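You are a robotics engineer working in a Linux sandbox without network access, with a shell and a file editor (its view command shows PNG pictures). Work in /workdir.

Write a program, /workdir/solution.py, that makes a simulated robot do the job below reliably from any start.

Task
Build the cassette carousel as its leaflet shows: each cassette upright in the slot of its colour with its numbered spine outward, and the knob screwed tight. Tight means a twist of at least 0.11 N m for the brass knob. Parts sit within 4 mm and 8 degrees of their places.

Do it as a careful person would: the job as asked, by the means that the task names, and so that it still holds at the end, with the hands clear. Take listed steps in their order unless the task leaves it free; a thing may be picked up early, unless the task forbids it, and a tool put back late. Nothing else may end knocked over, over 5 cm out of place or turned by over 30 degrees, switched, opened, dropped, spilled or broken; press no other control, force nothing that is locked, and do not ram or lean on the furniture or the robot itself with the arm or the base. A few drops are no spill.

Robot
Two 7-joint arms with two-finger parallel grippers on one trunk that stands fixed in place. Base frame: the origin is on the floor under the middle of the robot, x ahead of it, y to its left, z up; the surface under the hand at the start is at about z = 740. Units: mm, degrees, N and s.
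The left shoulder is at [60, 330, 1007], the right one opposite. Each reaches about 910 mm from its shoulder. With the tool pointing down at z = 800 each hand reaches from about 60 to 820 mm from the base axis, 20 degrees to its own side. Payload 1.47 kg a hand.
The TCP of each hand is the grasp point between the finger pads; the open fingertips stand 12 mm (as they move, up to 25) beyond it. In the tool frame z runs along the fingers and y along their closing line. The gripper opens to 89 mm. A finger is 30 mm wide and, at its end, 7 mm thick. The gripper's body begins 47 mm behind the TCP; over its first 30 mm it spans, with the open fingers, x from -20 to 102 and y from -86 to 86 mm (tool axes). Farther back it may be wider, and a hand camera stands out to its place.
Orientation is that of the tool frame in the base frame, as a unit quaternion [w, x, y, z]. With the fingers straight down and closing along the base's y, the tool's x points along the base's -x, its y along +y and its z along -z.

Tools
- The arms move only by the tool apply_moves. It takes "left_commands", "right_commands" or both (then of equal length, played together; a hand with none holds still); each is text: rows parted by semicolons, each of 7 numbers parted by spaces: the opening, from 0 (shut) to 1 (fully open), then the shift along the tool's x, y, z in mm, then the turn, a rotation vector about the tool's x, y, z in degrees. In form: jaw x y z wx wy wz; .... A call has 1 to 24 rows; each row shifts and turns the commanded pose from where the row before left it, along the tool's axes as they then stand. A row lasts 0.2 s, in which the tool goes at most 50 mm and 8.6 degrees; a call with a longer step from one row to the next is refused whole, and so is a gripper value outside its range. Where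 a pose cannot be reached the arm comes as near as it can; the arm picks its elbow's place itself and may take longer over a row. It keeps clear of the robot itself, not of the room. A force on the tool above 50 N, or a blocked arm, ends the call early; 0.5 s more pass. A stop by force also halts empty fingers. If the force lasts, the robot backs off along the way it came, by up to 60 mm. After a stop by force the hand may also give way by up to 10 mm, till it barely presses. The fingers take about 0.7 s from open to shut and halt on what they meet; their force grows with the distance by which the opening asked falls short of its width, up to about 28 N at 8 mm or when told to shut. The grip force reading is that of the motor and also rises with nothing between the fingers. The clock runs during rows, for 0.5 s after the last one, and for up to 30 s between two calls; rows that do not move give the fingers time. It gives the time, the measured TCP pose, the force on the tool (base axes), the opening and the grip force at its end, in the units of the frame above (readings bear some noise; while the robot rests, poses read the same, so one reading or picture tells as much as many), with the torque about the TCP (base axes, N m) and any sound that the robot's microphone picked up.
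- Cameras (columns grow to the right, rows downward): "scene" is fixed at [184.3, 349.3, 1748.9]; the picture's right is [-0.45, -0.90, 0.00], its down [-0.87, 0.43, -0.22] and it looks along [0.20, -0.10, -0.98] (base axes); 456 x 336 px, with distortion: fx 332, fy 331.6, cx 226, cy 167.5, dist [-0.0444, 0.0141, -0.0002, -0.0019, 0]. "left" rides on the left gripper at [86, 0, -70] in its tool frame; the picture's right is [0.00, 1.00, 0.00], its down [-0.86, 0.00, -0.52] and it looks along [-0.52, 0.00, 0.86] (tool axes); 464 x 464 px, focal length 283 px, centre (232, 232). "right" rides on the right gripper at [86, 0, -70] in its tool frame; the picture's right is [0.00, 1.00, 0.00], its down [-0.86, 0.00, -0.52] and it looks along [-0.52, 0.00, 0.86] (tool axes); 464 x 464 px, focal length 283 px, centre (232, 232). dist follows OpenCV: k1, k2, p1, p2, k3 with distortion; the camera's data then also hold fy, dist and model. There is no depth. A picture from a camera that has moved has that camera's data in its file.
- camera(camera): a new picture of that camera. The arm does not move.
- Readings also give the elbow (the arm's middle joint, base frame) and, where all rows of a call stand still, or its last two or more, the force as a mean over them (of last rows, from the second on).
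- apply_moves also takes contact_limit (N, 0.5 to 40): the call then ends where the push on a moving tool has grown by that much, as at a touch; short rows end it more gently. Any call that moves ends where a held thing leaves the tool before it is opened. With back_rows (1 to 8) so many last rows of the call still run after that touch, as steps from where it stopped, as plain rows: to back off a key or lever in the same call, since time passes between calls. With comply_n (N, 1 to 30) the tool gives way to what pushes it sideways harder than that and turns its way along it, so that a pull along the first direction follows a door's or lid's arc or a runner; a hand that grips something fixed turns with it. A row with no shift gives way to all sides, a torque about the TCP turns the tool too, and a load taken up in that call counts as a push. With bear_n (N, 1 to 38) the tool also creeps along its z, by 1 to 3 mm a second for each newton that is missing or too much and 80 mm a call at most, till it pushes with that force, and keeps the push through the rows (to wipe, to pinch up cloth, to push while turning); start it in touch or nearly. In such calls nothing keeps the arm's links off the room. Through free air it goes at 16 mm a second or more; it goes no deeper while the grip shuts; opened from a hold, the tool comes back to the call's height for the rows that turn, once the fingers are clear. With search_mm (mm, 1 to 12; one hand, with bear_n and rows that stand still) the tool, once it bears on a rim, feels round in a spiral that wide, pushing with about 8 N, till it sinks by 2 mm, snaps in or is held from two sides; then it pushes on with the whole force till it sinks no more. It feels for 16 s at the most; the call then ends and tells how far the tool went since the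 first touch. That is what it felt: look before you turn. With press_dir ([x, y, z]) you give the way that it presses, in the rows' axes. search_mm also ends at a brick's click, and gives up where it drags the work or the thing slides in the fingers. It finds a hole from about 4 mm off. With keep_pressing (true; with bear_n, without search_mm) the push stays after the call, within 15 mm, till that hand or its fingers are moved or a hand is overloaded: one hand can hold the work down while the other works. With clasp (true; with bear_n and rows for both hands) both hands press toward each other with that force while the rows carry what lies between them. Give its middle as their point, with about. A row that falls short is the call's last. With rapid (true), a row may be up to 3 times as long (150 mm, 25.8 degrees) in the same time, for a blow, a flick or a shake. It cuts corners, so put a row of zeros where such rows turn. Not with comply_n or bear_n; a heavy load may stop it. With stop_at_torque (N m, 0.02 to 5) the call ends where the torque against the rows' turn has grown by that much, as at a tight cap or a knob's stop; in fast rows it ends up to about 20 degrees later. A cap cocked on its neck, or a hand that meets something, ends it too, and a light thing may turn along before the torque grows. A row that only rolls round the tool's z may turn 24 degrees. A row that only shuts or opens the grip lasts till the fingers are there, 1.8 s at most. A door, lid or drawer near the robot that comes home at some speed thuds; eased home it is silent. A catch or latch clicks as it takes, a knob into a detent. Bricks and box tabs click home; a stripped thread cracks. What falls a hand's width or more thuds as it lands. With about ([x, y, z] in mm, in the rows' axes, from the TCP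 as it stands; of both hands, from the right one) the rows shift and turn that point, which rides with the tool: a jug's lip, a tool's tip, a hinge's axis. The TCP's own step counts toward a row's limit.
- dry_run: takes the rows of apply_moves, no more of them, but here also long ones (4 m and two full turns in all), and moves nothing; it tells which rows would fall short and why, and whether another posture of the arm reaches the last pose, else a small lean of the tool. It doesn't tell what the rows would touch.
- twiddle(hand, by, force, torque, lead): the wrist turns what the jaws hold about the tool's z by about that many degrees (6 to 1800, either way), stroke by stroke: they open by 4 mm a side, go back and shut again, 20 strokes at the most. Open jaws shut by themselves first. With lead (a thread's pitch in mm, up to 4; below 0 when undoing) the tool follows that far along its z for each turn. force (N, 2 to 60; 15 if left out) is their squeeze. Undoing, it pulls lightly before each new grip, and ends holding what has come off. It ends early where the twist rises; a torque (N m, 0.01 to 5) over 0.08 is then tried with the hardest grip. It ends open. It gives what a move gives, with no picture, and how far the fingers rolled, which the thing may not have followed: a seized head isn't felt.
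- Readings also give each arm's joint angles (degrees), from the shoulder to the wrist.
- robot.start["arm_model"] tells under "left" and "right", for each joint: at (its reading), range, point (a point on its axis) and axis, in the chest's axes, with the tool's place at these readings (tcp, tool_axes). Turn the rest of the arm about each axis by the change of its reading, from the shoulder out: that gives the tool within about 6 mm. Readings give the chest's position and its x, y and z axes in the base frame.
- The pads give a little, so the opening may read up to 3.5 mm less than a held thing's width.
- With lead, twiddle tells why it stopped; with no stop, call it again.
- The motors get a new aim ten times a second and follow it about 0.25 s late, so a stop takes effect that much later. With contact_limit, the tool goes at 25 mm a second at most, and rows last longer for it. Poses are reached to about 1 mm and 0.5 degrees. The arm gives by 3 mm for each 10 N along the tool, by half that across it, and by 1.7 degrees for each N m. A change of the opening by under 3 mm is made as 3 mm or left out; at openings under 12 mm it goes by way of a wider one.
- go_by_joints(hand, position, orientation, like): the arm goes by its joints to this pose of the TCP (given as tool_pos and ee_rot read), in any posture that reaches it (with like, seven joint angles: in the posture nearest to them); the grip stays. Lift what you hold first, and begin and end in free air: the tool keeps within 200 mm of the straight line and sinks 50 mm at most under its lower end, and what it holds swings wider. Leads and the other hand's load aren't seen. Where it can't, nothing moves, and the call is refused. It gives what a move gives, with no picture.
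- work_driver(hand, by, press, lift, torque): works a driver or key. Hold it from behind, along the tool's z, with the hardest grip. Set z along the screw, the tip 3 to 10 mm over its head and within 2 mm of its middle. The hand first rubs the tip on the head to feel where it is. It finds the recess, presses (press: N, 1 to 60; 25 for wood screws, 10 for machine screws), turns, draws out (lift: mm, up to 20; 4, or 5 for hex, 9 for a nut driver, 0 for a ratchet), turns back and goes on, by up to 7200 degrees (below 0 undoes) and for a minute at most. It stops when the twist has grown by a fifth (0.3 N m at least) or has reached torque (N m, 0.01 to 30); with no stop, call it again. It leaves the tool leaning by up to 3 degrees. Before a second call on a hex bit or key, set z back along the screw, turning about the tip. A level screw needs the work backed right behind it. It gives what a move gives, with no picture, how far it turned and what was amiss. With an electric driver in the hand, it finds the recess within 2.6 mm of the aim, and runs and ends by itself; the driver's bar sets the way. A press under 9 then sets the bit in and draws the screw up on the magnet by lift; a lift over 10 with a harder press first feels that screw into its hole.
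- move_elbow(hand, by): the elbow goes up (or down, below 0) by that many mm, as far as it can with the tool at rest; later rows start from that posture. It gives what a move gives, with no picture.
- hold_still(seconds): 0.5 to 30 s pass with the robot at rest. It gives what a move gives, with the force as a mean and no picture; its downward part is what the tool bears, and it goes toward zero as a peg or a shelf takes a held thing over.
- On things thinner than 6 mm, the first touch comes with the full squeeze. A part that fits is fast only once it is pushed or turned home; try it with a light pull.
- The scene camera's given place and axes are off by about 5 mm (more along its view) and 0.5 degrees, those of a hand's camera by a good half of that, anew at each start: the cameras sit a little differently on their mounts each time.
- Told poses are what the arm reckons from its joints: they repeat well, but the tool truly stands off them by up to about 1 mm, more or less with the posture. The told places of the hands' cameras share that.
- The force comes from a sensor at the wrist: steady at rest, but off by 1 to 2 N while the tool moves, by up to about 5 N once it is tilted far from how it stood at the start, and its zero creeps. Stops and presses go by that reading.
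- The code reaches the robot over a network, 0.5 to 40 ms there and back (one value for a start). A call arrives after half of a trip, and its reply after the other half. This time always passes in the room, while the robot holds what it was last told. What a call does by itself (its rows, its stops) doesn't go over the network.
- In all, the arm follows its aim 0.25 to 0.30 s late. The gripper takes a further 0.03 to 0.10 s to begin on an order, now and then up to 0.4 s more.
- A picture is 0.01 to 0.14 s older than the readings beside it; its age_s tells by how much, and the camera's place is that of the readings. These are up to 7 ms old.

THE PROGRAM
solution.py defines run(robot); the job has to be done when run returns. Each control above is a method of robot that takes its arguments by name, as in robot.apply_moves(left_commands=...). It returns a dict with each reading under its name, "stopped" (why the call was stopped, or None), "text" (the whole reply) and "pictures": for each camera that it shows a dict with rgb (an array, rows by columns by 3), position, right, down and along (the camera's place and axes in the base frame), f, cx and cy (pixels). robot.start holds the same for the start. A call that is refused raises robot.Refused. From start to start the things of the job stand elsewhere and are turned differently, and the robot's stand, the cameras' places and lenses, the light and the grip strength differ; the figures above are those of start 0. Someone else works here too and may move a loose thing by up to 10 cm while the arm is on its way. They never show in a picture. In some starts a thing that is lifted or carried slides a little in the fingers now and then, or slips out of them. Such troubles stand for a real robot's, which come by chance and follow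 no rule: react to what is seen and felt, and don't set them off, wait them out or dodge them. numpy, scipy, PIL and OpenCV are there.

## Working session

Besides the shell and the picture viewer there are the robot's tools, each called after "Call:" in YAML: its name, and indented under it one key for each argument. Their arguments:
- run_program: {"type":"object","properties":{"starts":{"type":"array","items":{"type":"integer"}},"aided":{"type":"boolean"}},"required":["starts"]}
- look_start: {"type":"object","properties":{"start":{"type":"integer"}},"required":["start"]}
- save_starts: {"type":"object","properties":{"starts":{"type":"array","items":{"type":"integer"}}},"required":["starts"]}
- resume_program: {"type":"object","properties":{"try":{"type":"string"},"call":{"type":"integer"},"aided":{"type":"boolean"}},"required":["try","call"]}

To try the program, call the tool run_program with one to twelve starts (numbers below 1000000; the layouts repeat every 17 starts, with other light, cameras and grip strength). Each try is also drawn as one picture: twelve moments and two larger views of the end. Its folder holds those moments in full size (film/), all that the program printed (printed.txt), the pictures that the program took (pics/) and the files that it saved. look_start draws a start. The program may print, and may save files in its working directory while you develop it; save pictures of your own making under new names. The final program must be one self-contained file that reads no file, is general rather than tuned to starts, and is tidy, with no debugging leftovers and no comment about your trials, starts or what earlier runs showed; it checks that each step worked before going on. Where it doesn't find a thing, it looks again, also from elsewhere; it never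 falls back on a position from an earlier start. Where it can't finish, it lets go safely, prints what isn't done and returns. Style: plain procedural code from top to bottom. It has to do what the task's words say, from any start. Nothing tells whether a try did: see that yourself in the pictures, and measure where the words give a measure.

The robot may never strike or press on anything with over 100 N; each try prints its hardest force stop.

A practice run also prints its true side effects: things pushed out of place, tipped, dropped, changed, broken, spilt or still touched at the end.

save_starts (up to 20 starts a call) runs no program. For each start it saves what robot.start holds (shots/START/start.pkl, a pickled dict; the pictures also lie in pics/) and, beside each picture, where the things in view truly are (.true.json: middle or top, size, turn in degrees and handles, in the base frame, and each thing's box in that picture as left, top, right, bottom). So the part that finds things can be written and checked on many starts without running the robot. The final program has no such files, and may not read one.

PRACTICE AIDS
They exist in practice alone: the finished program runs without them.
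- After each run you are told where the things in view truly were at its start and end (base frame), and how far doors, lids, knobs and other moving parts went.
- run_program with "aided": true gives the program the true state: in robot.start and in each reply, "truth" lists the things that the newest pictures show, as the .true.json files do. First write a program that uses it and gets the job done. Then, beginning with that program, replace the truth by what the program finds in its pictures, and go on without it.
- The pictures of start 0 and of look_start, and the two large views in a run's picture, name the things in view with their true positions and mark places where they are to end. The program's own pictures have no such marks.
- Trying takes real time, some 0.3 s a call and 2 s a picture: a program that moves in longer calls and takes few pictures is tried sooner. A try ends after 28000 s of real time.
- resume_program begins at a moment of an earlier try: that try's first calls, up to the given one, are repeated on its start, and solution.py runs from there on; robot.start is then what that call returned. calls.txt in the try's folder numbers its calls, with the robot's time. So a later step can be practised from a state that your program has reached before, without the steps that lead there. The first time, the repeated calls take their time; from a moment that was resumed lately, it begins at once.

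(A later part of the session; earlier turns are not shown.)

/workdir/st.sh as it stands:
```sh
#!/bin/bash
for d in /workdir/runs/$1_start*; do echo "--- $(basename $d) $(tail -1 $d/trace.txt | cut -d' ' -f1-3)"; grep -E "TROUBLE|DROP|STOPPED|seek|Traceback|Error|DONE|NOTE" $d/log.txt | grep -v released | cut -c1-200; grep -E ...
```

```bash
cd /workdir && ls && ./st.sh 036 | tail -60 && wc -l src/*.py
```

```text
__pycache__
ba.py
base.py
col.pkl
crop.py
dims.pkl
ds.py
e1.py
e10.py
e11.py
e12.py
e13.py
e14.py
e2.py
e3.py
e4.py
e5.py
e6.py
e7.py
e8.py
e9.py
ed.py
final.py
fit.py
fit2.py
lay.pkl
lay.py
lens.pkl
m1.py
m2.py
m3.py
m4.py
m5.py
m6.py
mk.sh
mk1
mkres.py
mock.py
mont.py
ov1.py
ov2.py
pics
pr.sh
r1.py
r2.py
r3.py
runs
s7.pkl
shots
sift.py
solution.py
src
src_v1
src_v2
src_v3
src_v3b
src_v4
st.sh
start0
states.pkl
strips.pkl
t1.py
t10.py
t11.py
t12.py
t13.py
t14.py
t15.py
t16.py
t17.py
t18.py
t19.py
t2.py
t20.py
t21.py
t22.py
t23.py
t3.py
t4.py
t5.py
t6.py
t7.py
t8.py
t9.py
t_ik.py
v
x1.py
x2.py
x3.py
DROP column from [612.7  84.7 952.2] foot [610.6  85.2]
DROP crown from [ 489.7 -140.   921.6] foot [610.4  85.7]
DROP knob from [607.3  86.2 944.5] foot [610.6  86.1]
DONE []
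  grip platter 0.54 0.54 [0. 0. 0.] 0.27
  grip platter 0.54 0.54 [0. 0. 0.] 0.28
  grip platter 0.54 0.54 [0. 0. 0.] 0.32
  grip platter 0.53 0.53 [0. 0. 0.] 0.16
  grip platter 0.53 0.53 [0. 0. 0.] 0.21
  grip knob 0.67 1.45 [-0.4 -0.4 -9.2] 0.15
--- 036_start27 1053 1659.7 1847
DROP bearing from [500.9 183.7 944.7] foot [497.7 183.1]
TROUBLE the platter left the fingers
DROP column from [497.4 185.3 944.7] foot [497.7 182.9]
TROUBLE the orange left the fingers
DROP knob from [422.2 402.2 918.2] foot [497.5 184. ]
TROUBLE the knob can't be found
TROUBLE the knob can't be found
TROUBLE the knob can't be found
TROUBLE the knob can't be found
TROUBLE the knob can't be found
DONE ['knob', 'tightening the knob']
  grip platter 0.02 0.51 [  0.4  -0.2 -13.3] 0.34
  grip orange 0.24 1. [-0.3 -0.2 -6. ] 0.46
--- 036_start28 659 1043.2 1250
DROP bearing from [577.9 223.1 826.2] foot [710.6 218.6]
DROP platter from [707.7 218.1 945.3] foot [710.1 219. ]
DROP column from [514.4 379.9 853.6] foot [710.4 218.4]
    NOTE by rows [-20.4   4.8   8.9 164.7 -10.7 -49.1   1.1] [ -5.7 -19.5   8.8 157.2 -87.7  29.4 -60.2]
DROP crown from [477.8 178.9 831.2] foot [710.2 218.9]
DONE []
--- 036_start29 723 1238.2 1568
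TROUBLE the fingers didn't close on the foot as they should
DROP platter from [641.7 158.4 944.3] foot [646.6 162. ]
TROUBLE the crown can't be found
TROUBLE the crown can't be found
TROUBLE the crown can't be found
TROUBLE the crown can't be found
TROUBLE the crown can't be found
DONE ['platter', 'column', 'green', 'yellow', 'orange', 'crown', 'knob', 'tightening the knob']
--- 036_start30 323 538.2 875
DROP bearing from [647.7  69.3 943.5] foot [651.1  70.2]
DROP platter from [650.3  66.  951.2] foot [651.8  70.3]
TROUBLE the platter can't be found
TROUBLE the platter can't be found
TROUBLE the platter can't be found
TROUBLE the platter can't be found
TROUBLE the platter can't be found
DONE ['platter', 'column', 'green', 'yellow', 'orange', 'crown', 'knob', 'tightening the knob']
--- 036_start31 919 1341.1 1701
DROP bearing from [423.3 144.2 868.7] foot [567.8  86.6]
DROP column from [486.  148.9 937.4] foot [567.4  86. ]
DROP crown from [567.5  84.3 943.7] foot [568.1  86. ]
DROP knob from [406.5 354.  908.5] foot [568.   86.1]
TROUBLE the knob can't be found
TROUBLE the knob can't be found
TROUBLE the knob can't be found
TROUBLE the knob can't be found
TROUBLE the knob can't be found
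DONE ['knob', 'tightening the knob']
   136 src/a_head.py
   172 src/b_arm.py
   130 src/c_shapes.py
   213 src/d_vision.py
    55 src/dev_drop.py
    39 src/dev_log.py
    17 src/dev_res.py
    24 src/dev_stats.py
    32 src/dev_survey.py
    15 src/dev_x.py
   198 src/e_find.py
   188 src/f_room.py
   311 src/g_watch.py
   438 src/h_hands.py
   299 src/i_job.py
  2267 total
```

```bash
cd /workdir && cat src/g_watch.py
```

```text
# ---------------------------------------------------------------- keeping track of the parts

SURE, LIKELY = 0.8, 0.5        # how well an outline has to fit a picture
TABLE_LOW, TABLE_HIGH = np.array([160, -270]), np.array([960, 640])
VIEWPOINTS = [(400, 380, 110, 25), (660, 380, 25, 31), (680, 130, 0, 31),
              (640, -110, -20, 31), (400, -90, -100, 25), (380, 140, -30, 20)]


def others_than(job, name):
    """The other things whose places are known, as (model, pose) pairs."""
    own = {name, *(set(job.built) - set(SLOTS) if name == "foot" else ())}
    return [(SHAPES[other], pose_of(job, other)) for other in job.poses if other not in own | job.lost]


def blockers_for(job, name, spot=None):
    """What may hide the thing from the camera, where it is or at this spot."""
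    here = pose_of(job, name)[:2, 3] if spot is None else spot[:2]
    return [(model, pose) for model, pose in others_than(job, name) if np.linalg.norm(pose[:2, 3] - here) < 130 + model.radius]


def vacant(job, spots, name):
    """The spots where no other thing stands."""
    without = [name, *(job.built if name == "foot" else ())]
    return spots[plan_distance(spots, obstacles(job, without)).min(1) > GRIPS[name][0] / 2 - 8]


def overview(job, offset=(0, 0)):
    """Pictures of the whole of this side of the table, from above everything on it."""
    views = []
    for x, y, side, tilt in VIEWPOINTS:
        spot = np.array([x + offset[0], y + offset[1], TABLE])
        stance = stances_with(CAMERA + 400 * SIGHT, spot, [bearing_from(job.arm, spot) + side], [tilt])
        swing(job, postures(job.arm, stance)[0])
        views.append(look(job))
    return views


def look_round(job, spot):
    """Pictures from three sides of a spot, with the fingers straight down."""
    outward = bearing_from(job.arm, spot)
    reach = min(np.linalg.norm((spot - job.arm.shoulder)[:2]), 610)
    place = job.arm.shoulder[:2] + reach * level(outward)[:2]
    views = []
    for height, side in ((300, -125), (260, -125), (260, 0), (260, 125), (300, 125)):
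        stance = np.array([*place, TABLE + height, outward + side, 0, 0])
        if height > 260 and not views:
            swing(job, postures(job.arm, stance[None])[0])
        elif height > 260:
            go(job, stance)
        else:
            follow(job, [stance])
            views.append(look(job))
    return views


def find_all(job, views):
    """Find the parts in these pictures; gives the name of the first that is missing, if any."""
    coarse, fine = grid(TABLE_LOW, TABLE_HIGH, 5), grid(TABLE_LOW, TABLE_HIGH, 3)
    found = candidates(shape(*DISC), views, coarse, [np.eye(4)], 1)
    fit, platter = turned_to_fit(SHAPES["platter"], found[0][1], views) if found else (0, None)
    if fit < 0.25:
        return "platter"
    fit, foot = (candidates(SHAPES["foot"], views, coarse, [np.eye(4)], 2) or [(0, None)])[0]
    if fit < 0.25:
        return "foot"
    views += look_round(job, foot[:3, 3])
    things = [[SHAPES["platter"], platter], [SHAPES["foot"], foot]]
    for reach in (14, 10, 6):
        job.lens = calibrate(views, things, job.lens, reach)
    job.poses = {"platter": things[0][1], "foot": things[1][1]}
    for name, pose in job.poses.items():
        fit, _ = refine(SHAPES[name], pose, views, [0.1] * 6)
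        log("calibrated", name, fit)
        if fit < 0.65:
            return name
    rack, cassettes = find_rack(views, coarse[np.linalg.norm(coarse - platter[:3, 3], axis=1) > 200])
    if rack is None:
        return "cassettes"
    job.poses.update(cassettes)
    beyond = grid((rack[0, 3] + 60, -100), (TABLE_HIGH[0] + 60, 500), 5)
    fit, leaflet = candidates(LEAFLET, views, beyond, [pose_at([0, 0, 0], yaw) for yaw in range(-12, 13, 2)], 3)[0]
    log("leaflet", fit, leaflet[:3, 3], azimuth(leaflet[:3, 0]))
    job.fixtures, job.table_edge = fixtures(leaflet, rack, job.poses["platter"], job.arm.shoulder), rack[0, 3] - 234
    for name in ("crown", "column", "bearing", "knob"):
        found = candidates(SHAPES[name], views, vacant(job, fine, name), [np.eye(4)], 4, others_than(job, name))
        log(name, [(round(fit, 2), np.round(pose[:2, 3]).tolist()) for fit, pose in found])
        if not found or found[0][0] < LIKELY:
            return name
        job.poses[name] = found[0][1]
    things = [[CASSETTE_TOP if name in SLOTS else SHAPES[name], pose] for name, pose in job.poses.items()]
    job.lens = calibrate(views, things, job.lens, 3)
    for name, (_, pose) in zip(job.poses, things):
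        job.poses[name] = pose_at([*pose[:2, 3], TABLE + 4 * (name in SLOTS)], azimuth(pose[:3, 0]))
    job.table_tint = tint_at(views, free_spots(job, "knob", 20)).mean()
    log("lens", job.lens)
    return None


def survey(job):
    set_gap(job, FULL_GAP)
    go(job, raised(stance_now(job), max(TABLE + 320 - stance_now(job)[2], 0)))
    for offset in ((0, 0), (-40, -50), (30, 20)):
        missing = find_all(job, overview(job, offset))
        if not missing:
            return
    raise Trouble(f"the {missing} can't be found")


def stands(pose):
    return lean_of(pose) < 3


def slotted(job, name):
    return name == "platter" or name == "foot" and "platter" in job.built


def refit(job, name, views):
    """How well a thing fits these pictures where it is thought to be, and its pose there."""
    turns = name in SLOTS or slotted(job, name) or not stands(job.poses[name])
    return refine(shape_of(job, name), job.poses[name], views, [2, 2, 0, 0, 0, 2 * turns], blockers=blockers_for(job, name))


def could_be(job, name, pose, views):
    """Whether an upright cassette in this pose has about the right colour and isn't one of the others."""
    hue = np.angle(tint_of(views, pose, (-28, -5, 109), (28, 5, 109)), deg=True)
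    return abs(wrap(hue - HUES[SLOTS.index(name)])) < 22 and all(apart(pose, other) > 15 for _, other in others_than(job, name))


def seek(job, name, views, reach):
    """The best fit and pose of a thing that stands on the table within this reach of where it was."""
    was, model, blockers = job.poses[name], shape_of(job, name), blockers_for(job, name)
    spots = grid(was[:2, 3] - reach, was[:2, 3] + reach, 3)
    if name in SLOTS:
        turns = [pose_at([0, 0, z], azimuth(was[:3, 0]) + yaw) for yaw in range(-80, 90, 10) for z in (0, 4)]
        found = [pair for pair in candidates(CASSETTE_TOP, views, spots, turns, 10, blockers) if could_be(job, name, pair[1], views)]
    elif slotted(job, name):
        lift = SEATS["platter"][2, 3] * (name == "foot")
        disc = shape(*[moved_piece(piece, pose_at(lift * UP)) for piece in DISC])
        found = [turned_to_fit(model, pose_at(pose[:3, 3], azimuth(was[:3, 0]) - 22), views, blockers, lift, job.built)
                 for _, pose in candidates(disc, views, vacant(job, spots, name), [np.eye(4)], 2, blockers)]
    else:
        found = candidates(model, views, vacant(job, spots, name), [np.eye(4)], 4, blockers)
    return max(found, key=lambda pair: pair[0], default=(0, was))


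def best_guess(job, name, views, reach):
    """A thing's fit and pose where it was, or wherever it has been pushed to."""
    fit, pose = refit(job, name, views)
    if fit < SURE and stands(pose):
        return max((fit + 0.05, pose), seek(job, name, views, reach), key=lambda pair: pair[0])
    return fit, pose


def relocate(job, name):
    """Look at a thing till it is seen at rest. Tells whether it is still where it was, and gives the last picture."""
    was, stance = job.poses[name], stance_now(job)
    for _ in range(6):
        last, view = job.poses[name], look(job)
        fit, pose = best_guess(job, name, [view], 130)
        log("  relocate", name, fit, pose[:3, 3], azimuth(pose[:3, 0]), "moved", (pose - last)[:2, 3])
        if fit < LIKELY:
            fit, pose = best_guess(job, name, look_at(job, last[:3, 3], 340, (-70, 70)), 170)
            log("  seek", name, fit, pose[:3, 3])
            if fit < LIKELY:
                raise Trouble(f"the {name} isn't where it was")
            if apart(pose, was) >= 8:
                job.poses[name] = pose
                return False, view
            travel(job, stance)
        job.poses[name] = pose
        if apart(pose, last) < 3:
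            return apart(pose, was) < 8, view
    raise Trouble(f"the {name} doesn't come to rest")


def check_grip(job, view):
    """Follow the held part if it has slid down or swung between the fingers, and tell whether it is seen there.

    Only its edges along the closing line show that. The knob's highlights would pass for a swing, so none is sought there.
    """
    model, pose, blockers = SHAPES[job.held], view.tool @ job.grip, blockers_for(job, job.held)
    model = SimpleNamespace(**{**vars(model), "edges": model.edges[np.abs(unit(model.edges[:, 1]) @ job.grip[1, :3]) > 0.6]})
    pads = pose_at(placed(view.tool, (fingertip(job.width) - 3) * UP), azimuth(view.tool[:3, 1]) + 90)
    between = np.linalg.inv(pads) @ pose
    still, _ = refine(model, pose, [view], [0.3, 0.2, 0.3, 0, 0.2, 0], pads[:3, :3], blockers)
    found = [(max(still + 0.15, 0.3), still, pose)]
    for slide, angle in [(0, 0), (6, 0), (12, 0)] + [(0, angle) for angle in range(-15, 16, 6) if job.held != "knob"]:
        play = 0.3 + 0.06 * abs(angle)
        spread = [play, 0.2, play, 0, 2.5, 0] if angle else [play, 0.2, 2.5, 0, 0.4, 0]
        fit, slid = refine(model, pads @ pose_at(-slide * UP, 0, angle) @ between, [view], spread, pads[:3, :3], blockers, pads[:3, 3])
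        change = np.linalg.inv(pads) @ slid @ np.linalg.inv(between)
        if change[2, 3] < 1.5 + play:
            found.append((fit - 0.004 * abs(change[2, 3]) - 0.008 * lean_of(change), fit, slid))
    _, fit, slid = max(found, key=lambda triple: triple[0])
    log("  grip", job.held, still, fit, (slid - pose)[:3, 3] @ pads[:3, :3], lean_of(slid))
    job.grip = np.linalg.inv(view.tool) @ slid
    return fit > 0.25


# ---------------------------------------------------------------- finding what has fallen or been knocked

def maps_for(job, name, views):
    alike = {colour: [(SLOT, spun(pose_of(job, "platter"), 45 * k))] for k, colour in enumerate(SLOTS)}
    for part, colour in (*zip(SLOTS, SLOTS), ("knob", "yellow"), ("knob", "orange"), ("column", "red"), ("crown", "red")):
        if part in job.poses and part not in (name, *job.lost):
            alike[colour].append((SHAPES[part], pose_of(job, part)))
    alike.update(dict.fromkeys(job.lost & set(SLOTS) - {name}))
    return [colour_maps(view, name, job.table_tint, others_than(job, name), alike) for view in views]


def round_model(name):
    """What to look for of a round part, and the leans with which it may lie."""
    if name == "platter":
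        return shape(*DISC), (0, 8, 16, 24)
    return SHAPES[name], (0, 25, 50, 74, 90) if name in EITHER_WAY_UP else (0, 25, 50, 74, 90, 135, 180)


def examine(job, name, spot):
    """Look at a spot from three sides; gives the fit and pose of the part that lies there, whichever way."""
    set_gap(job, FULL_GAP)
    views = look_at(job, spot, 380 if name == "platter" else 270, (-120, 0, 120), tilt=0)
    blockers = blockers_for(job, name, spot)
    if len(views) < 2:
        return 0, None
    if name in SLOTS:
        fit, pose = fit_cassette(views, maps_for(job, name, views), spot, blockers)
    else:
        fit, pose = fit_round(*round_model(name), views, spot, blockers)
    if name in EITHER_WAY_UP and lean_of(pose) > 90:
        pose = pose @ pose_at(SHAPES[name].height * UP, 0, 180)
    if stands(pose):
        height = TABLE if pose[2, 3] < TABLE + 2 else pose[2, 3]
        pose = pose_at([*middle_of(name, pose)[:2], height], azimuth(pose[:3, 0]))
    if name in SLOTS and fit > LIKELY:
        if stands(pose):
            side = azimuth(pose[:3, 0]) - bearing_from(job.arm, spot)
            views += look_at(job, middle_of(name, pose) + 25 * UP, 220, (side, side + 180), tilt=-20)
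        log("  spine", lettering(views, pose, blockers), lettering(views, spun(pose, 180), blockers))
        pose = spun(pose, 180 * (spine_ahead(views, pose, blockers) < 0))
    if name == "platter":
        pose = turned_to_fit(SHAPES[name], pose, views, blockers)[1]
    log("  examined", name, fit, middle_of(name, pose), "lean", lean_of(pose), "x", pose[:3, 0])
    return fit, pose


def likely_spots(job, name, views):
    """Where the middle of a lost part may be, going by these pictures; the likeliest come first."""
    was, prisms = job.poses[name][:3, 3], obstacles(job)

    def in_the_open(points):
        return clearance(np.column_stack([points, np.full(len(points), 3)])[:, None], prisms).min(1) > 0

    if name in SLOTS:
        spots = np.vstack([grid((job.table_edge, TABLE_LOW[1]), TABLE_HIGH + 100, 6, TABLE + z) for z in (14, 40, 70, 100, 140)])
        maps = [cv2.GaussianBlur(colours, (0, 0), 6) for colours in maps_for(job, name, views)]
        seen = sum(sample(colours, project(view, spots)[:, None])[:, 0] for view, colours in zip(views, maps))
        votes = seen[:, 0] / (seen[:, 2] + 1) * in_the_open(spots)
        for _ in range(4):
            spot = spots[votes.argmax()]
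            votes[np.linalg.norm((spots - spot)[:, :2], axis=1) < 60] = 0
            yield spot
        return
    model, leans = round_model(name)
    near = np.vstack([grid(was[:2] - 130, was[:2] + 130, 3, z) for z in (TABLE, TABLE + 17, TABLE + 37, was[2])])
    for spots, ways in ((near, lying(model, leans[:1], 15)), (grid(TABLE_LOW, TABLE_HIGH + 100, 4), lying(model, leans[::2], 15)),
                        (near, lying(model, leans, 15))):
        spots = spots[in_the_open(spots + model.height / 2 * UP)]
        for fit, pose in candidates(model, views, spots, ways, 5, others_than(job, name))[:2]:
            log("  rough", name, fit, middle_of(name, pose), lean_of(pose))
            if fit > 0.4:
                yield middle_of(name, pose)


def search(job, name, spots):
    """Examine these spots in turn for a lost part."""
    best = (0, None)
    for spot in spots:
        fit, pose = examine(job, name, spot)
        if fit > LIKELY and np.linalg.norm(middle_of(name, pose) - spot) > 50:
            fit, pose = examine(job, name, middle_of(name, pose))
        best = max(best, (fit, pose), key=lambda pair: pair[0])
        if fit > SURE:
            break
    if best[0] < (0.75 if name in SLOTS else 0.6):
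        raise Trouble(f"the {name} can't be found")
    job.poses[name] = best[1]
    job.lost.discard(name)


def take_stock(job):
    """Look over the table and find whatever isn't where it was."""
    set_gap(job, FULL_GAP)
    views = overview(job)
    for name in sorted(job.lost & {"bearing", "platter", "column", "crown"}):
        on_spindle = job.poses["foot"] @ pose_at((heights_for(name)[0] - TABLE) * UP)
        if refine(round_model(name)[0], on_spindle, views, [1, 1, 1, 0, 0, 0], blockers=blockers_for(job, "foot"))[0] > SURE:
            job.lost.discard(name)
            job.built.append(name)
    fit, pose = best_guess(job, "foot", views, 200)
    log("  stock foot", fit, pose[:3, 3])
    if fit < 0.4:
        raise Trouble("the foot can't be found")
    job.poses["foot"] = pose
    for name in set(job.poses) - set(job.built) - job.lost:
        fit, pose = refit(job, name, views)
        log("  stock", name, fit, apart(pose, job.poses[name]))
        if fit < (LIKELY + 0.1 if stands(pose) else SURE) or apart(pose, job.poses[name]) > 3:
            job.lost.add(name)
    for name in [name for name in ORDER if name in job.lost]:
        search(job, name, likely_spots(job, name, views))
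```

```bash
cd /workdir && cat src/i_job.py src/e_find.py
```

```text
# ---------------------------------------------------------------- the leaflet's steps

KNOB_TWIST = 0.2               # N m; well over the 0.11 that counts as tight
SMALL_PARTS = ("bearing", "column", "crown", "knob")


def place_for_foot(job):
    """Where the foot should be carried to be within easy reach with room for the platter; None if it can stay."""
    here = job.poses["foot"][:3, 3]
    spots = np.vstack([here, grid(here[:2] - 160, here[:2] + 160, 5)])
    reach = np.linalg.norm((spots - job.arm.shoulder)[:, :2], axis=1)
    fixed = obstacles(job, ["foot", *job.built, *SMALL_PARTS])
    tall = obstacles(job, ["foot", "platter", *job.built, *SMALL_PARTS])
    tall = tall[tall[:, 6] > TABLE + 30]
    spare = np.min([plan_distance(spots, tall).min(1) - 120, 668 - reach, reach - 330], axis=0)
    log("foot", here, "spare", spare[0], "reach", reach[0])
    if spare[0] > 0 or "platter" in job.built and 320 < reach[0] < 680:
        return None
    ways = here + (spots - here) * np.linspace(0.25, 1, 4)[:, None, None]
    small = np.vstack([fixed, *[prisms_of(SHAPES[name], job.poses[name]) for name in SMALL_PARTS if name not in job.built]])
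    worth = np.minimum(spare, 8) - 0.1 * np.linalg.norm(spots - here, axis=1) - 100 * (spots[:, 0] < job.table_edge + 70)
    worth += 3 * np.minimum(plan_distance(ways, fixed).min((0, 2)) - 72, 0) - 4 * (plan_distance(ways, small).min((0, 2)) < 74)
    return spots[np.argmax(worth)] if np.argmax(worth) else None


def put_foot_down(job):
    lower(job, 20)
    let_go(job)
    job.poses["foot"] = pose_at([*job.poses["foot"][:2, 3], TABLE], azimuth(job.poses["foot"][:3, 0]))


def carry_foot(job, spot):
    """Lift the foot a little by its spindle and stand it on this spot, first clearing small parts out of its way."""
    here = job.poses["foot"][:3, 3]
    way = [*(here + spot)[:2] / 2, azimuth(spot - here), np.linalg.norm(spot - here) / 2, 0, shape_of(job, "foot").radius, TABLE]
    for name in SMALL_PARTS:
        if name not in job.built and plan_distance(placed(job.poses[name], SHAPES[name].corners), np.array([way])).min() < 6:
            return restand(job, name, [way, [*spot[:2], 0, 0, 0, 108, TABLE]])
    stance = plan_grasp(job, "foot", job.poses["foot"], TILTS["foot"])
    if stance is None:
        raise Trouble("the hand can't get at the foot")
    if pick(job, "foot", stance, GRIPS["foot"][0]):
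        go(job, holding_at(job, pose_at(spot + 12 * UP), [stance[3]])[0], 5, contact_limit=15)
        put_foot_down(job)
        relocate(job, "foot")


def make_room(job):
    """See that the foot stands well, and that the platter won't come to hide a small part."""
    for _ in range(6):
        spot = place_for_foot(job)
        if spot is None:
            break
        carry_foot(job, spot)
    for name in () if "platter" in job.built else SMALL_PARTS[1:]:
        near = apart(job.poses[name], job.poses["foot"]) < 180
        if near and plan_grasp(job, name, job.poses[name], [0], [finished_bulk(job)]) is None:
            restand(job, name)


def press_down(job, point, bottom):
    """Push down till a point of the tool is at this height or the push grows too hard; gives the height.

    Under load the arm strays outward, so each step also leans against that.
    """
    rest, start = reading(job, "wrist_force"), placed(measured_pose(job), point)
    outward, leaned = level(bearing_from(job.arm, start)), np.zeros(3)
    for _ in range(70):
        here, force = placed(measured_pose(job), point), reading(job, "wrist_force") - rest
        log("    press", here - start * [1, 1, 0], force)
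        if here[2] < bottom or force[2] > (34 if here[2] < bottom + 5 else 43):
            break
        way = 4 if here[2] < TABLE + SEATS["platter"][2, 3] + 6 or force[2] > 34 else 8
        strayed = here - start - np.clip(here - start, -1, 1)
        lean = (0.12 * force - 0.5 * strayed - 0.15 * way * outward * (1 < force[2] < 20)) * [1, 1, 0]
        leaned = np.zeros(3) if shift(job, lean - way * UP, 4) else leaned + lean
    shift(job, (0.55 * force[2] + 3) * UP - leaned, 8)
    return here[2]


def seat_bearing(job):
    """The bearing is a tight fit: the fingertips press it down, astride the spindle."""
    set_gap(job, 23)
    seated = TABLE + SEATS["platter"][2, 3]
    for tilts, point, top, bottom in (([0], [0, 0, 25.3], STUD_TOP + 6, STUD_TOP - 55),
                                      ([-42, -46], [14, 0, 24.5], STUD_TOP - 45, seated - 3)):
        for _ in range(4):
            axis = job.poses["foot"][:3, 3] * [1, 1, 0]
            options = stances_with(point, axis + max(bottom, seated) * UP, ALL_ROUND, tilts)
            way = choose(job, with_lift(options, STUD_TOP + 25 - bottom), 23, obstacles(job, ["bearing"]))
            if way is None:
                raise Trouble("the hand can't get at the bearing to press it")
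            travel(job, way[1])
            if relocate(job, "foot")[0]:
                break
        axis = job.poses["foot"][:3, 3] * [1, 1, 0]
        for height in (STUD_TOP + 12, top):
            go(job, stances_with(point, axis + height * UP, way[0, 3:4], way[0, 4:5])[0], 5, contact_limit=5)
        height = press_down(job, point, bottom)
        go(job, stances_with(point, axis + (STUD_TOP + 25) * UP, way[0, 3:4], way[0, 4:5])[0], 20)
    if abs(height - seated) > 3:
        raise Trouble("the bearing doesn't go all the way down")
    job.pressed = True


def turn_platter(job, angle):
    """Turn the platter by a slot or a cassette that the open fingers take between them."""
    for _ in range(4):
        foot, ways, gaps = job.poses["foot"], [], []
        for colour in SLOTS:
            width, radius, low = (16.6, 72, 127) if colour in job.built else (23.6, 80, 43)
            outward = azimuth((foot @ SEATS[colour])[:3, 0])
            place = foot[:3, 3] + radius * level(outward) + (low + 4) * UP
            starts = stances_with([0, 0, fingertip(width)], place, [outward, outward + 180], [0, 12, -12])
            ends = swung(starts, foot[:3, 3], angle)
            ways.append(np.stack([starts, raised(starts, 60), swung(starts, foot[:3, 3], angle / 2), ends, raised(ends, 60)], 1))
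            gaps.append(width + 5)
        on_carousel = obstacles(job, [name for name in job.poses if name not in job.built])[len(job.fixtures):]
        found = [(way, gap) for gap in sorted(set(gaps)) for way in [choose(
            job, np.vstack([w for w, g in zip(ways, gaps) if g == gap]), gap, obstacles(job, job.built), beside=on_carousel)]
            if way is not None]
        if not found:
            raise Trouble("the hand can't get at the platter to turn it")
        way, gap = found[0]
        set_gap(job, gap)
        travel(job, way[1])
        if relocate(job, "foot")[0]:
            break
    axis = job.poses["foot"][:3, 3]
    start = swung(way[0], foot[:3, 3], azimuth(job.poses["foot"][:3, 0]) - azimuth(foot[:3, 0]))
    start[:3] += axis - foot[:3, 3]
    go(job, raised(start, 28))
    go(job, start, 4, contact_limit=4)
    follow(job, [swung(start, axis, part) for part in np.linspace(0, angle, int(abs(angle) / 3) + 2)[1:]], contact_limit=10)
    job.poses["foot"] = spun(job.poses["foot"], stance_now(job)[3] - start[3])
    go(job, raised(stance_now(job), 60), 15)
    relocate(job, "foot")


def take(job, name):
    """Take a part so that it can be put in, first turning the platter or standing the part elsewhere if need be."""
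    for _ in range(10):
        stance = plan_grasp(job, name, job.poses[name], tilts_for(job, name))
        slot = azimuth((job.poses["foot"] @ SEATS[name])[:3, 0])
        turn = wrap(bearing_from(job.arm, job.poses["foot"][:3, 3]) + 205 - slot)
        if stance is not None:
            if pick(job, name, stance, GRIPS[name][0]):
                return
        elif name in SLOTS and abs(turn) > 15 and plan_grasp(job, name, job.poses[name], TILTS[name]) is not None:
            turn_platter(job, np.clip(turn, -60, 60))
        else:
            restand(job, name)
    raise Trouble(f"the {name} can't be brought to its place")


def inspect(job):
    """Look at the carousel from above; a part that isn't in its place counts as lost."""
    set_gap(job, FULL_GAP)
    views = look_at(job, job.poses["foot"][:3, 3] + 130 * UP, 290, (-110, 0, 110), tilt=10)
    fit, pose = best_guess(job, "foot", views, 130)
    log("  inspect foot", fit, apart(pose, job.poses["foot"]))
    if fit < 0.4:
        raise Trouble("the carousel isn't where it was")
    job.poses["foot"] = pose
    for name in [name for name in job.built if name in (*SLOTS, "crown", "knob")]:
        seat = pose_of(job, name)
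        fit, pose = refine(SHAPES[name], seat, views, [1.5, 1.5, 2, 0, 0, 2 * (name in SLOTS)], blockers=blockers_for(job, name))
        log("  inspect", name, fit, (pose - seat)[:3, 3])
        if fit < LIKELY or apart(pose, seat) > 4:
            job.built.remove(name)
            job.lost.add(name)
            job.poses[name] = seat
    if job.lost:
        raise Trouble(f"not in its place: {', '.join(job.lost)}")


def screw_down(job):
    """Turn the knob between the fingers till the twist rises, and leave it. Gives how far it turned, or None if it never held."""
    job.held, rolled = None, 0
    for _ in range(5):
        stopped = call(job, "twiddle", hand=job.arm.hand, by=720, force=15, torque=KNOB_TWIST, lead=PITCH)
        rolled += abs(job.reply["fingers rolled"])
        log("  twiddle", (measured_pose(job) @ job.grip)[2, 3], stopped, rolled, reading(job, "torque"))
        if stopped:
            break
    job.arm.gap = None
    set_gap(job, open_gap(GRIPS["knob"][0]))
    go(job, raised(stance_now(job), 40), 15)
    return rolled if stopped and "rose to the torque" in stopped else None


def try_knob(job):
    """See that everything is in place, and that the knob holds against a fresh grip."""
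    inspect(job)
    gap = open_gap(GRIPS["knob"][0])
    set_gap(job, gap)
    way = choose(job, with_lift(grasps("knob", pose_of(job, "knob"), ALL_ROUND, [0]), 50), gap, obstacles(job), spare=-4)
    if way is None:
        raise Trouble("the hand can't get at the knob")
    travel(job, way[1])
    if relocate(job, "foot")[0]:
        go(job, grasps("knob", pose_of(job, "knob"), way[0, 3:4], [0])[0], 5, contact_limit=5)
        rolled = screw_down(job)
        if rolled is None:
            raise Trouble("the knob turns without growing tight")
        job.tight = rolled < 180


def fit_part(job, name):
    make_room(job)
    if name == "crown":
        inspect(job)
    if name != "foot":
        take(job, name)
        put_in(job)
    if name == "knob":
        screw_down(job)
    elif name != "foot":
        let_go(job)
    if name == "platter":
        job.poses["foot"] = pose_at(job.poses["foot"][:3, 3], azimuth(job.poses["platter"][:3, 0]))
    job.built.append(name)


def not_done(job):
    steps = [name for name in ORDER if name not in job.built]
    if not job.pressed:
        steps.insert(len({"foot", "bearing"} - set(job.built)), "pressing the bearing")
    return steps + ["tightening the knob"] * (not job.tight)


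def empty_hand(job):
    if job.held == "foot":
        put_foot_down(job)
    elif job.held:
        set_down(job)
    withdraw(job)


def build(job):
    """Take the steps in their order. After any trouble, empty the hand, see how things lie and try the step again."""
    troubles, upset = {}, False
    while not_done(job) and max(troubles.values(), default=0) < 6:
        step = not_done(job)[0]
        try:
            if upset:
                empty_hand(job)
                take_stock(job)
                step, upset = not_done(job)[0], False
            log("==", step, job.reply["time"])
            if step in ORDER:
                fit_part(job, step)
            elif job.pressed:
                try_knob(job)
            else:
                seat_bearing(job)
        except Trouble as trouble:
            print(f"At {step}: {trouble}.")
            log("TROUBLE", trouble)
            troubles[step], upset = troubles.get(step, 0) + 1, True


def finish(job):
    """Leave the hand empty and clear of everything. A part that can't be set on a free spot is lowered where it is."""
    for _ in range(3):
        try:
            return empty_hand(job)
        except Trouble as trouble:
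            print(f"While clearing away: {trouble}.")
        with suppress(Trouble):
            if job.held:
                lower(job, stance_now(job)[2] - TABLE)
                let_go(job)


def park(job):
    """Raise the arm and take it to its own side."""
    now = stance_now(job)
    goal = np.array([280, 540 * job.arm.outboard, TABLE + 360, now[3], 0, 0])
    goal[3] += wrap(bearing_from(job.arm, goal) - bearing_from(job.arm, now))
    follow(job, [raised(now, goal[2] - now[2]), goal], 40)


def run(robot):
    job = SimpleNamespace(robot=robot, reply=robot.start, arm=arm_of(robot.start, "right"), lens=np.zeros(6),
                          poses={}, built=[], lost=set(), fixtures=[], table_edge=0.0, table_tint=0j,
                          held=None, width=0.0, grip=None, pressed=False, tight=False)
    try:
        park(job)
        job.arm = arm_of(robot.start, "left")
        survey(job)
        build(job)
        finish(job)
    except Trouble as trouble:
        print(f"Stopped: {trouble}.")
        log("STOPPED", trouble)
    print(f"Not done: {', '.join(not_done(job))}." if not_done(job) else "The carousel is built and its knob is tight.")
    log("DONE", not_done(job))

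# ---------------------------------------------------------------- finding the parts

def grid(low, high, step, z=TABLE):
    x, y = np.meshgrid(np.arange(low[0], high[0], step), np.arange(low[1], high[1], step))
    return np.column_stack([x.ravel(), y.ravel(), np.full(x.size, z)])


def colours_at(view, points):
    """The colour at each point; not a number where the picture doesn't show it."""
    pixels = project(view, points)[:, None]
    return np.where(sample(view.sharp, pixels)[:, 0, 2:] > 0.9, sample(view.rgb, pixels)[:, 0], np.nan)


def tints_in(rgb):
    """Hue and saturation as one complex number."""
    return rgb.dot(np.exp(2j * np.pi * np.arange(3) / 3)) / (rgb.max(-1) + 8)


def tint_at(views, points):
    """The tint at each point, as the median of the pictures that show it."""
    rgb = np.ma.masked_invalid([colours_at(view, points) for view in views])
    turned = tints_in(rgb)
    return (np.ma.median(turned.real, 0) + 1j * np.ma.median(turned.imag, 0)).filled(0)


def tint_of(views, pose, low, high):
    """The tint of a patch of a thing, given by two of its corners."""
    patch = np.random.default_rng(0).uniform(low, high, (30, 3))
    return tint_at(views, placed(pose, patch)).mean()


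def candidates(model, views, spots, poses, count, blockers=()):
    """The best few places for the model among the spots, each refined, as (fit, pose), best first."""
    fits, found = scan(model, views, spots, poses), []
    while len(found) < count and fits.max() > 0.1:
        spot, k = np.unravel_index(fits.argmax(), fits.shape)
        pose = pose_at(spots[spot]) @ poses[k]
        near = [view for view in views if in_view(view, spots[spot], 100)]
        found.append(refine(model, pose, near, [3, 3, 0, 0, 0, 4 * (len(poses) > 1)], blockers=blockers))
        fits[np.linalg.norm(spots - spots[spot], axis=1) < 25] = 0
    return sorted(found, key=lambda pair: -pair[0])


def with_red_ahead(pose, views, lift=0.0, filled=()):
    """A pose on the platter's axis, turned by whole slots so that its x runs along the red one."""
    tints = [[tint_of(views, pose @ pose_at(lift * UP, 45 * k), (50, -6, z), (95, 6, z)) for k in range(8)] for z in (12, 114)]
    agree = [sum(np.real(tints[colour in filled][(k + i) % 8] * np.exp(-1j * np.radians(HUES[i])))
                 for i, colour in enumerate(SLOTS)) for k in range(8)]
    agree[0] += 0.3
    return spun(pose, 45 * np.argmax(agree))


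def turned_to_fit(model, pose, views, blockers=(), lift=0.0, filled=()):
    """The fit and pose of something with the platter's slots on it, once its axis is known."""
    turns = [pose_at(-pose[:3, 3]) @ spun(pose, yaw) for yaw in range(0, 45, 2)]
    best = turns[scan(model, views, pose[None, :3, 3], turns).argmax()]
    fit, pose = refine(model, pose_at(pose[:3, 3]) @ best, views, [2, 2, 0, 0, 0, 2], pose[:3, :3], blockers)
    return fit, with_red_ahead(pose, views, lift, filled)


def lettering(views, pose, blockers):
    """How much lettering each good picture of a cassette's narrow side on +x shows: over 1 on the spine, under 0.5 on the back."""
    strip = placed(pose, [[34.5, y, z] for z in range(63, 103, 3) for y in range(-2, 3)])
    amounts = []
    for view in views:
        light = np.log(colours_at(view, strip).max(-1) + 6).reshape(-1, 5).mean(1)
        if unit(view.position - strip[35]) @ pose[:3, 0] > 0.3 and np.isfinite(light).all() and not behind(strip, view, blockers).any():
            amounts.append(5 * np.abs(np.diff(light, 2)).mean())
    return np.array(amounts)


def spine_ahead(views, pose, blockers):
    """Above zero as far as the pictures show a cassette's spine on its +x, below zero as far as they show its back there."""
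    ahead, astern = (np.clip(lettering(views, side, blockers) - 0.6, -0.4, 1).sum() for side in (pose, spun(pose, 180)))
    return ahead - astern


def find_rack(views, spots):
    """The rack by the tops of its cassettes; gives its pose, and the pose of each colour."""
    tints = tint_at(views, spots + 113 * UP)
    vivid = np.abs(tints - np.median(tints.real) - 1j * np.median(tints.imag)) > 0.25
    nearest = np.abs(wrap(np.angle(tints, deg=True)[:, None] - HUES)).argmin(1)
    variety = sum(np.minimum(KDTree(spots[vivid & (nearest == k)]).query_ball_point(spots, 100, return_length=True), 25) for k in range(8))
    spots = spots[variety >= 0.8 * variety.max()]
    for _, rack in candidates(RACK_TOPS, views, spots, [pose_at([0, 0, 0], yaw) for yaw in range(0, 180, 4)], 3):
        places = [rack @ pose_at(place) for place in RACK_PLACES]
        spines = sum(spine_ahead(views, place, [(CASSETTE, other) for other in places if other is not place]) for place in places)
        places = [spun(place, 180 * (spines < 0)) for place in places]
        tints = np.array([tint_of(views, place, (-28, -5, 109), (28, 5, 109)) for place in places])
        off = np.abs(wrap(np.degrees(np.angle(tints))[:, None] - HUES))
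        which, colours = linear_sum_assignment(off ** 2)
        log("rack", len(spots), off[which, colours], "spines", spines)
        if off[which, colours].max() < 25:
            return rack, {SLOTS[k]: places[i] for i, k in zip(which, colours)}
    return None, {}


def covered(view, things):
    """A mask of the pixels that these things, as (model, pose) pairs, take up."""
    mask = np.zeros(view.rgb.shape[:2], np.uint8)
    for model, pose in things:
        for piece in model.pieces:
            pixels = np.clip(project(view, placed(pose, piece.corners)), -2000, 2000)
            cv2.fillConvexPoly(mask, cv2.convexHull(pixels.round().astype(np.int32)), 1)
    return cv2.dilate(mask, np.ones((5, 5), np.uint8))


def likeness(tints, colour, table):
    """How well tints agree with a cassette's colour, which gloss makes paler and light from the table warmer."""
    hue = np.exp(1j * np.radians(HUES[SLOTS.index(colour)]))
    palest = abs(table) + 0.2 if abs(np.angle(table / hue, deg=True)) < 28 else 0.25
    along = np.array([tints, tints - 0.4 * table]) / hue
    return np.exp(-np.abs(along - np.clip(along.real, palest, 0.9)).min(0) / 0.05)


def colour_maps(view, name, table, others, alike):
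    """Where a picture shows this cassette's colour, where white, and where the lack of them counts.

    Other things or glare may hide the cassette. Alike holds, for each colour, the things
    that have it, or None if one of them may be anywhere.
    """
    tints, light = tints_in(view.rgb), view.rgb.max(-1) / np.median(view.rgb.max(-1))
    own, grey, wood = likeness(tints, name, table), *(np.exp(-np.abs(tints - share * table) / 0.05) for share in (0.3, 1))
    rivals = sum(likeness(tints, colour, table) * (1 if things is None else 3 * covered(view, things)) for colour, things in alike.items())
    whole = own + grey + wood + rivals + 0.03
    maps = np.dstack([own / whole, grey / whole * np.clip(3 * light - 1.8, 0, 1), 1 - 0.5 * covered(view, others)])
    maps[view.rgb.max(-1) > 246, 1:] *= [0, 0.1]
    return np.float32(maps * view.sharp[..., 2:])


def skin_fits(views, maps, middles, turns):
    """How well the colours of a cassette fit the pictures, for each of these middles and turns."""
    middles, turns = np.float32(middles), np.float32(turns.as_matrix())
    points = middles[:, None] + SKIN.points @ turns.transpose(0, 2, 1)
    total = np.zeros(len(middles))
    for view, colours in zip(views, maps):
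        facing = np.einsum("ni,nij->nj", unit(np.float32(view.position) - middles), turns) @ SKIN.normals.T
        total += np.einsum("np,npc,pc->n", np.maximum(facing - 0.15, 0) ** 0.7, sample(colours, project(view, points)), SKIN.weights)
    return total / len(views) - 0.02 * np.maximum(TABLE - points[..., 2].min(1), 0)


def guess_by_colour(views, maps, spot, random):
    """A pose near this spot in which a cassette's colours fit the pictures."""
    flips = Rotation.from_euler("x", 180 * (np.arange(600)[:, None] >= 520), degrees=True)
    middles, turns = spot + 18 * random.standard_normal((1500, 3)), Rotation.random(1500, random)
    for spread in np.geomspace(12, 1.5, 16):
        parents = np.argsort(-skin_fits(views, maps, middles, turns))[np.arange(600) % 40]
        jolts = spread * random.standard_normal((600, 6)) * (np.arange(600) >= 40)[:, None]
        middles = middles[parents] + 0.6 * jolts[:, :3]
        turns = turns[parents] * Rotation.from_rotvec(jolts[:, 3:], degrees=True) * flips
    return pose_at(middles[0], *turns[0].as_euler("ZYX", degrees=True)) @ pose_at(-54.5 * UP)


def fit_cassette(views, maps, spot, blockers):
    """The fit and pose of a cassette that lies near this spot, whichever way; which side is its spine is left open."""
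    random, found = np.random.default_rng(0), []
    maps = [cv2.GaussianBlur(colours, (0, 0), 2) for colours in maps]
    rests = [pose_at(z * UP, yaw, pitch, roll) @ pose_at(-54.5 * UP)
             for z, pitch, roll in ((56, 0, 0), (36, 90, 0), (8.3, 0, 90)) for yaw in range(0, 180, 6)]
    guesses = [pose for _, pose in candidates(CASSETTE, views, grid(spot[:2] - 50, spot[:2] + 50, 3), rests, 3, blockers)]
    for pose in guesses + [guess_by_colour(views, maps, spot, random) for _ in range(6)]:
        for spread in ([3, 3, 3, 3, 3, 3], [1, 1, 1, 1, 1, 1]):
            fit, pose = refine(CASSETTE, pose, views, spread, blockers=blockers)
        ends = np.array([pose, pose @ pose_at(109 * UP, roll=180)])
        colours = skin_fits(views, maps, [placed(end, 54.5 * UP) for end in ends], Rotation.from_matrix(ends[:, :3, :3]))
        found.append((fit + colours.max(), fit * (colours.max() > 0.04), ends[np.argmax(colours)]))
        log("    skin", fit, colours, placed(pose, 54.5 * UP), lean_of(found[-1][2]))
    return max(found, key=lambda triple: triple[0])[1:]


def lying(model, leans, step):
    """Poses of a round part with these leans, toward every side, its middle over the origin and its lowest point at zero."""
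    poses = []
    for lean in leans:
        pose = pose_at([0, 0, 0], 0, lean) @ pose_at(-model.height / 2 * UP)
        pose = pose_at(-placed(pose, model.corners)[:, 2].min() * UP) @ pose
        poses += [pose_at([0, 0, 0], yaw) @ pose for yaw in range(0, 360 if lean % 180 else 1, step)]
    return poses


def fit_round(model, leans, views, spot, blockers):
    """The fit and pose of a round part that lies near this spot, whichever way; standing on the table is the likeliest."""
    around = grid(spot[:2] - 12, spot[:2] + 13, 3, 0)
    fit, pose = (candidates(model, views, around + TABLE * UP, [np.eye(4)], 1, blockers) or [(0, pose_at(spot))])[0]
    found = [(fit + 0.08, fit, pose)]
    for lean in leans:
        poses = lying(model, [lean], 12)
        floor = spot[2] - placed(poses[0], model.height / 2 * UP)[2]
        spots = np.vstack([around + z * UP for z in np.arange(max(floor - 15, TABLE), max(floor + 16, TABLE + 4), 3)])
        fits = scan(model, views, spots, poses)
        place, k = np.unravel_index(fits.argmax(), fits.shape)
        pose = pose_at(spots[place]) @ poses[k]
        for spread in ([2, 2, 2, 6, 6, 0], [1, 1, 1, 2, 2, 0]):
            fit, pose = refine(model, pose, views, spread, pose[:3, :3], blockers)
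        found.append((fit - 0.1 * max(TABLE - 1.5 - placed(pose, model.corners)[:, 2].min(), 0), fit, pose))
    log("    round", [(round(fit, 2), round(lean_of(pose))) for _, fit, pose in found])
    return max(found, key=lambda triple: triple[0])[1:]
```

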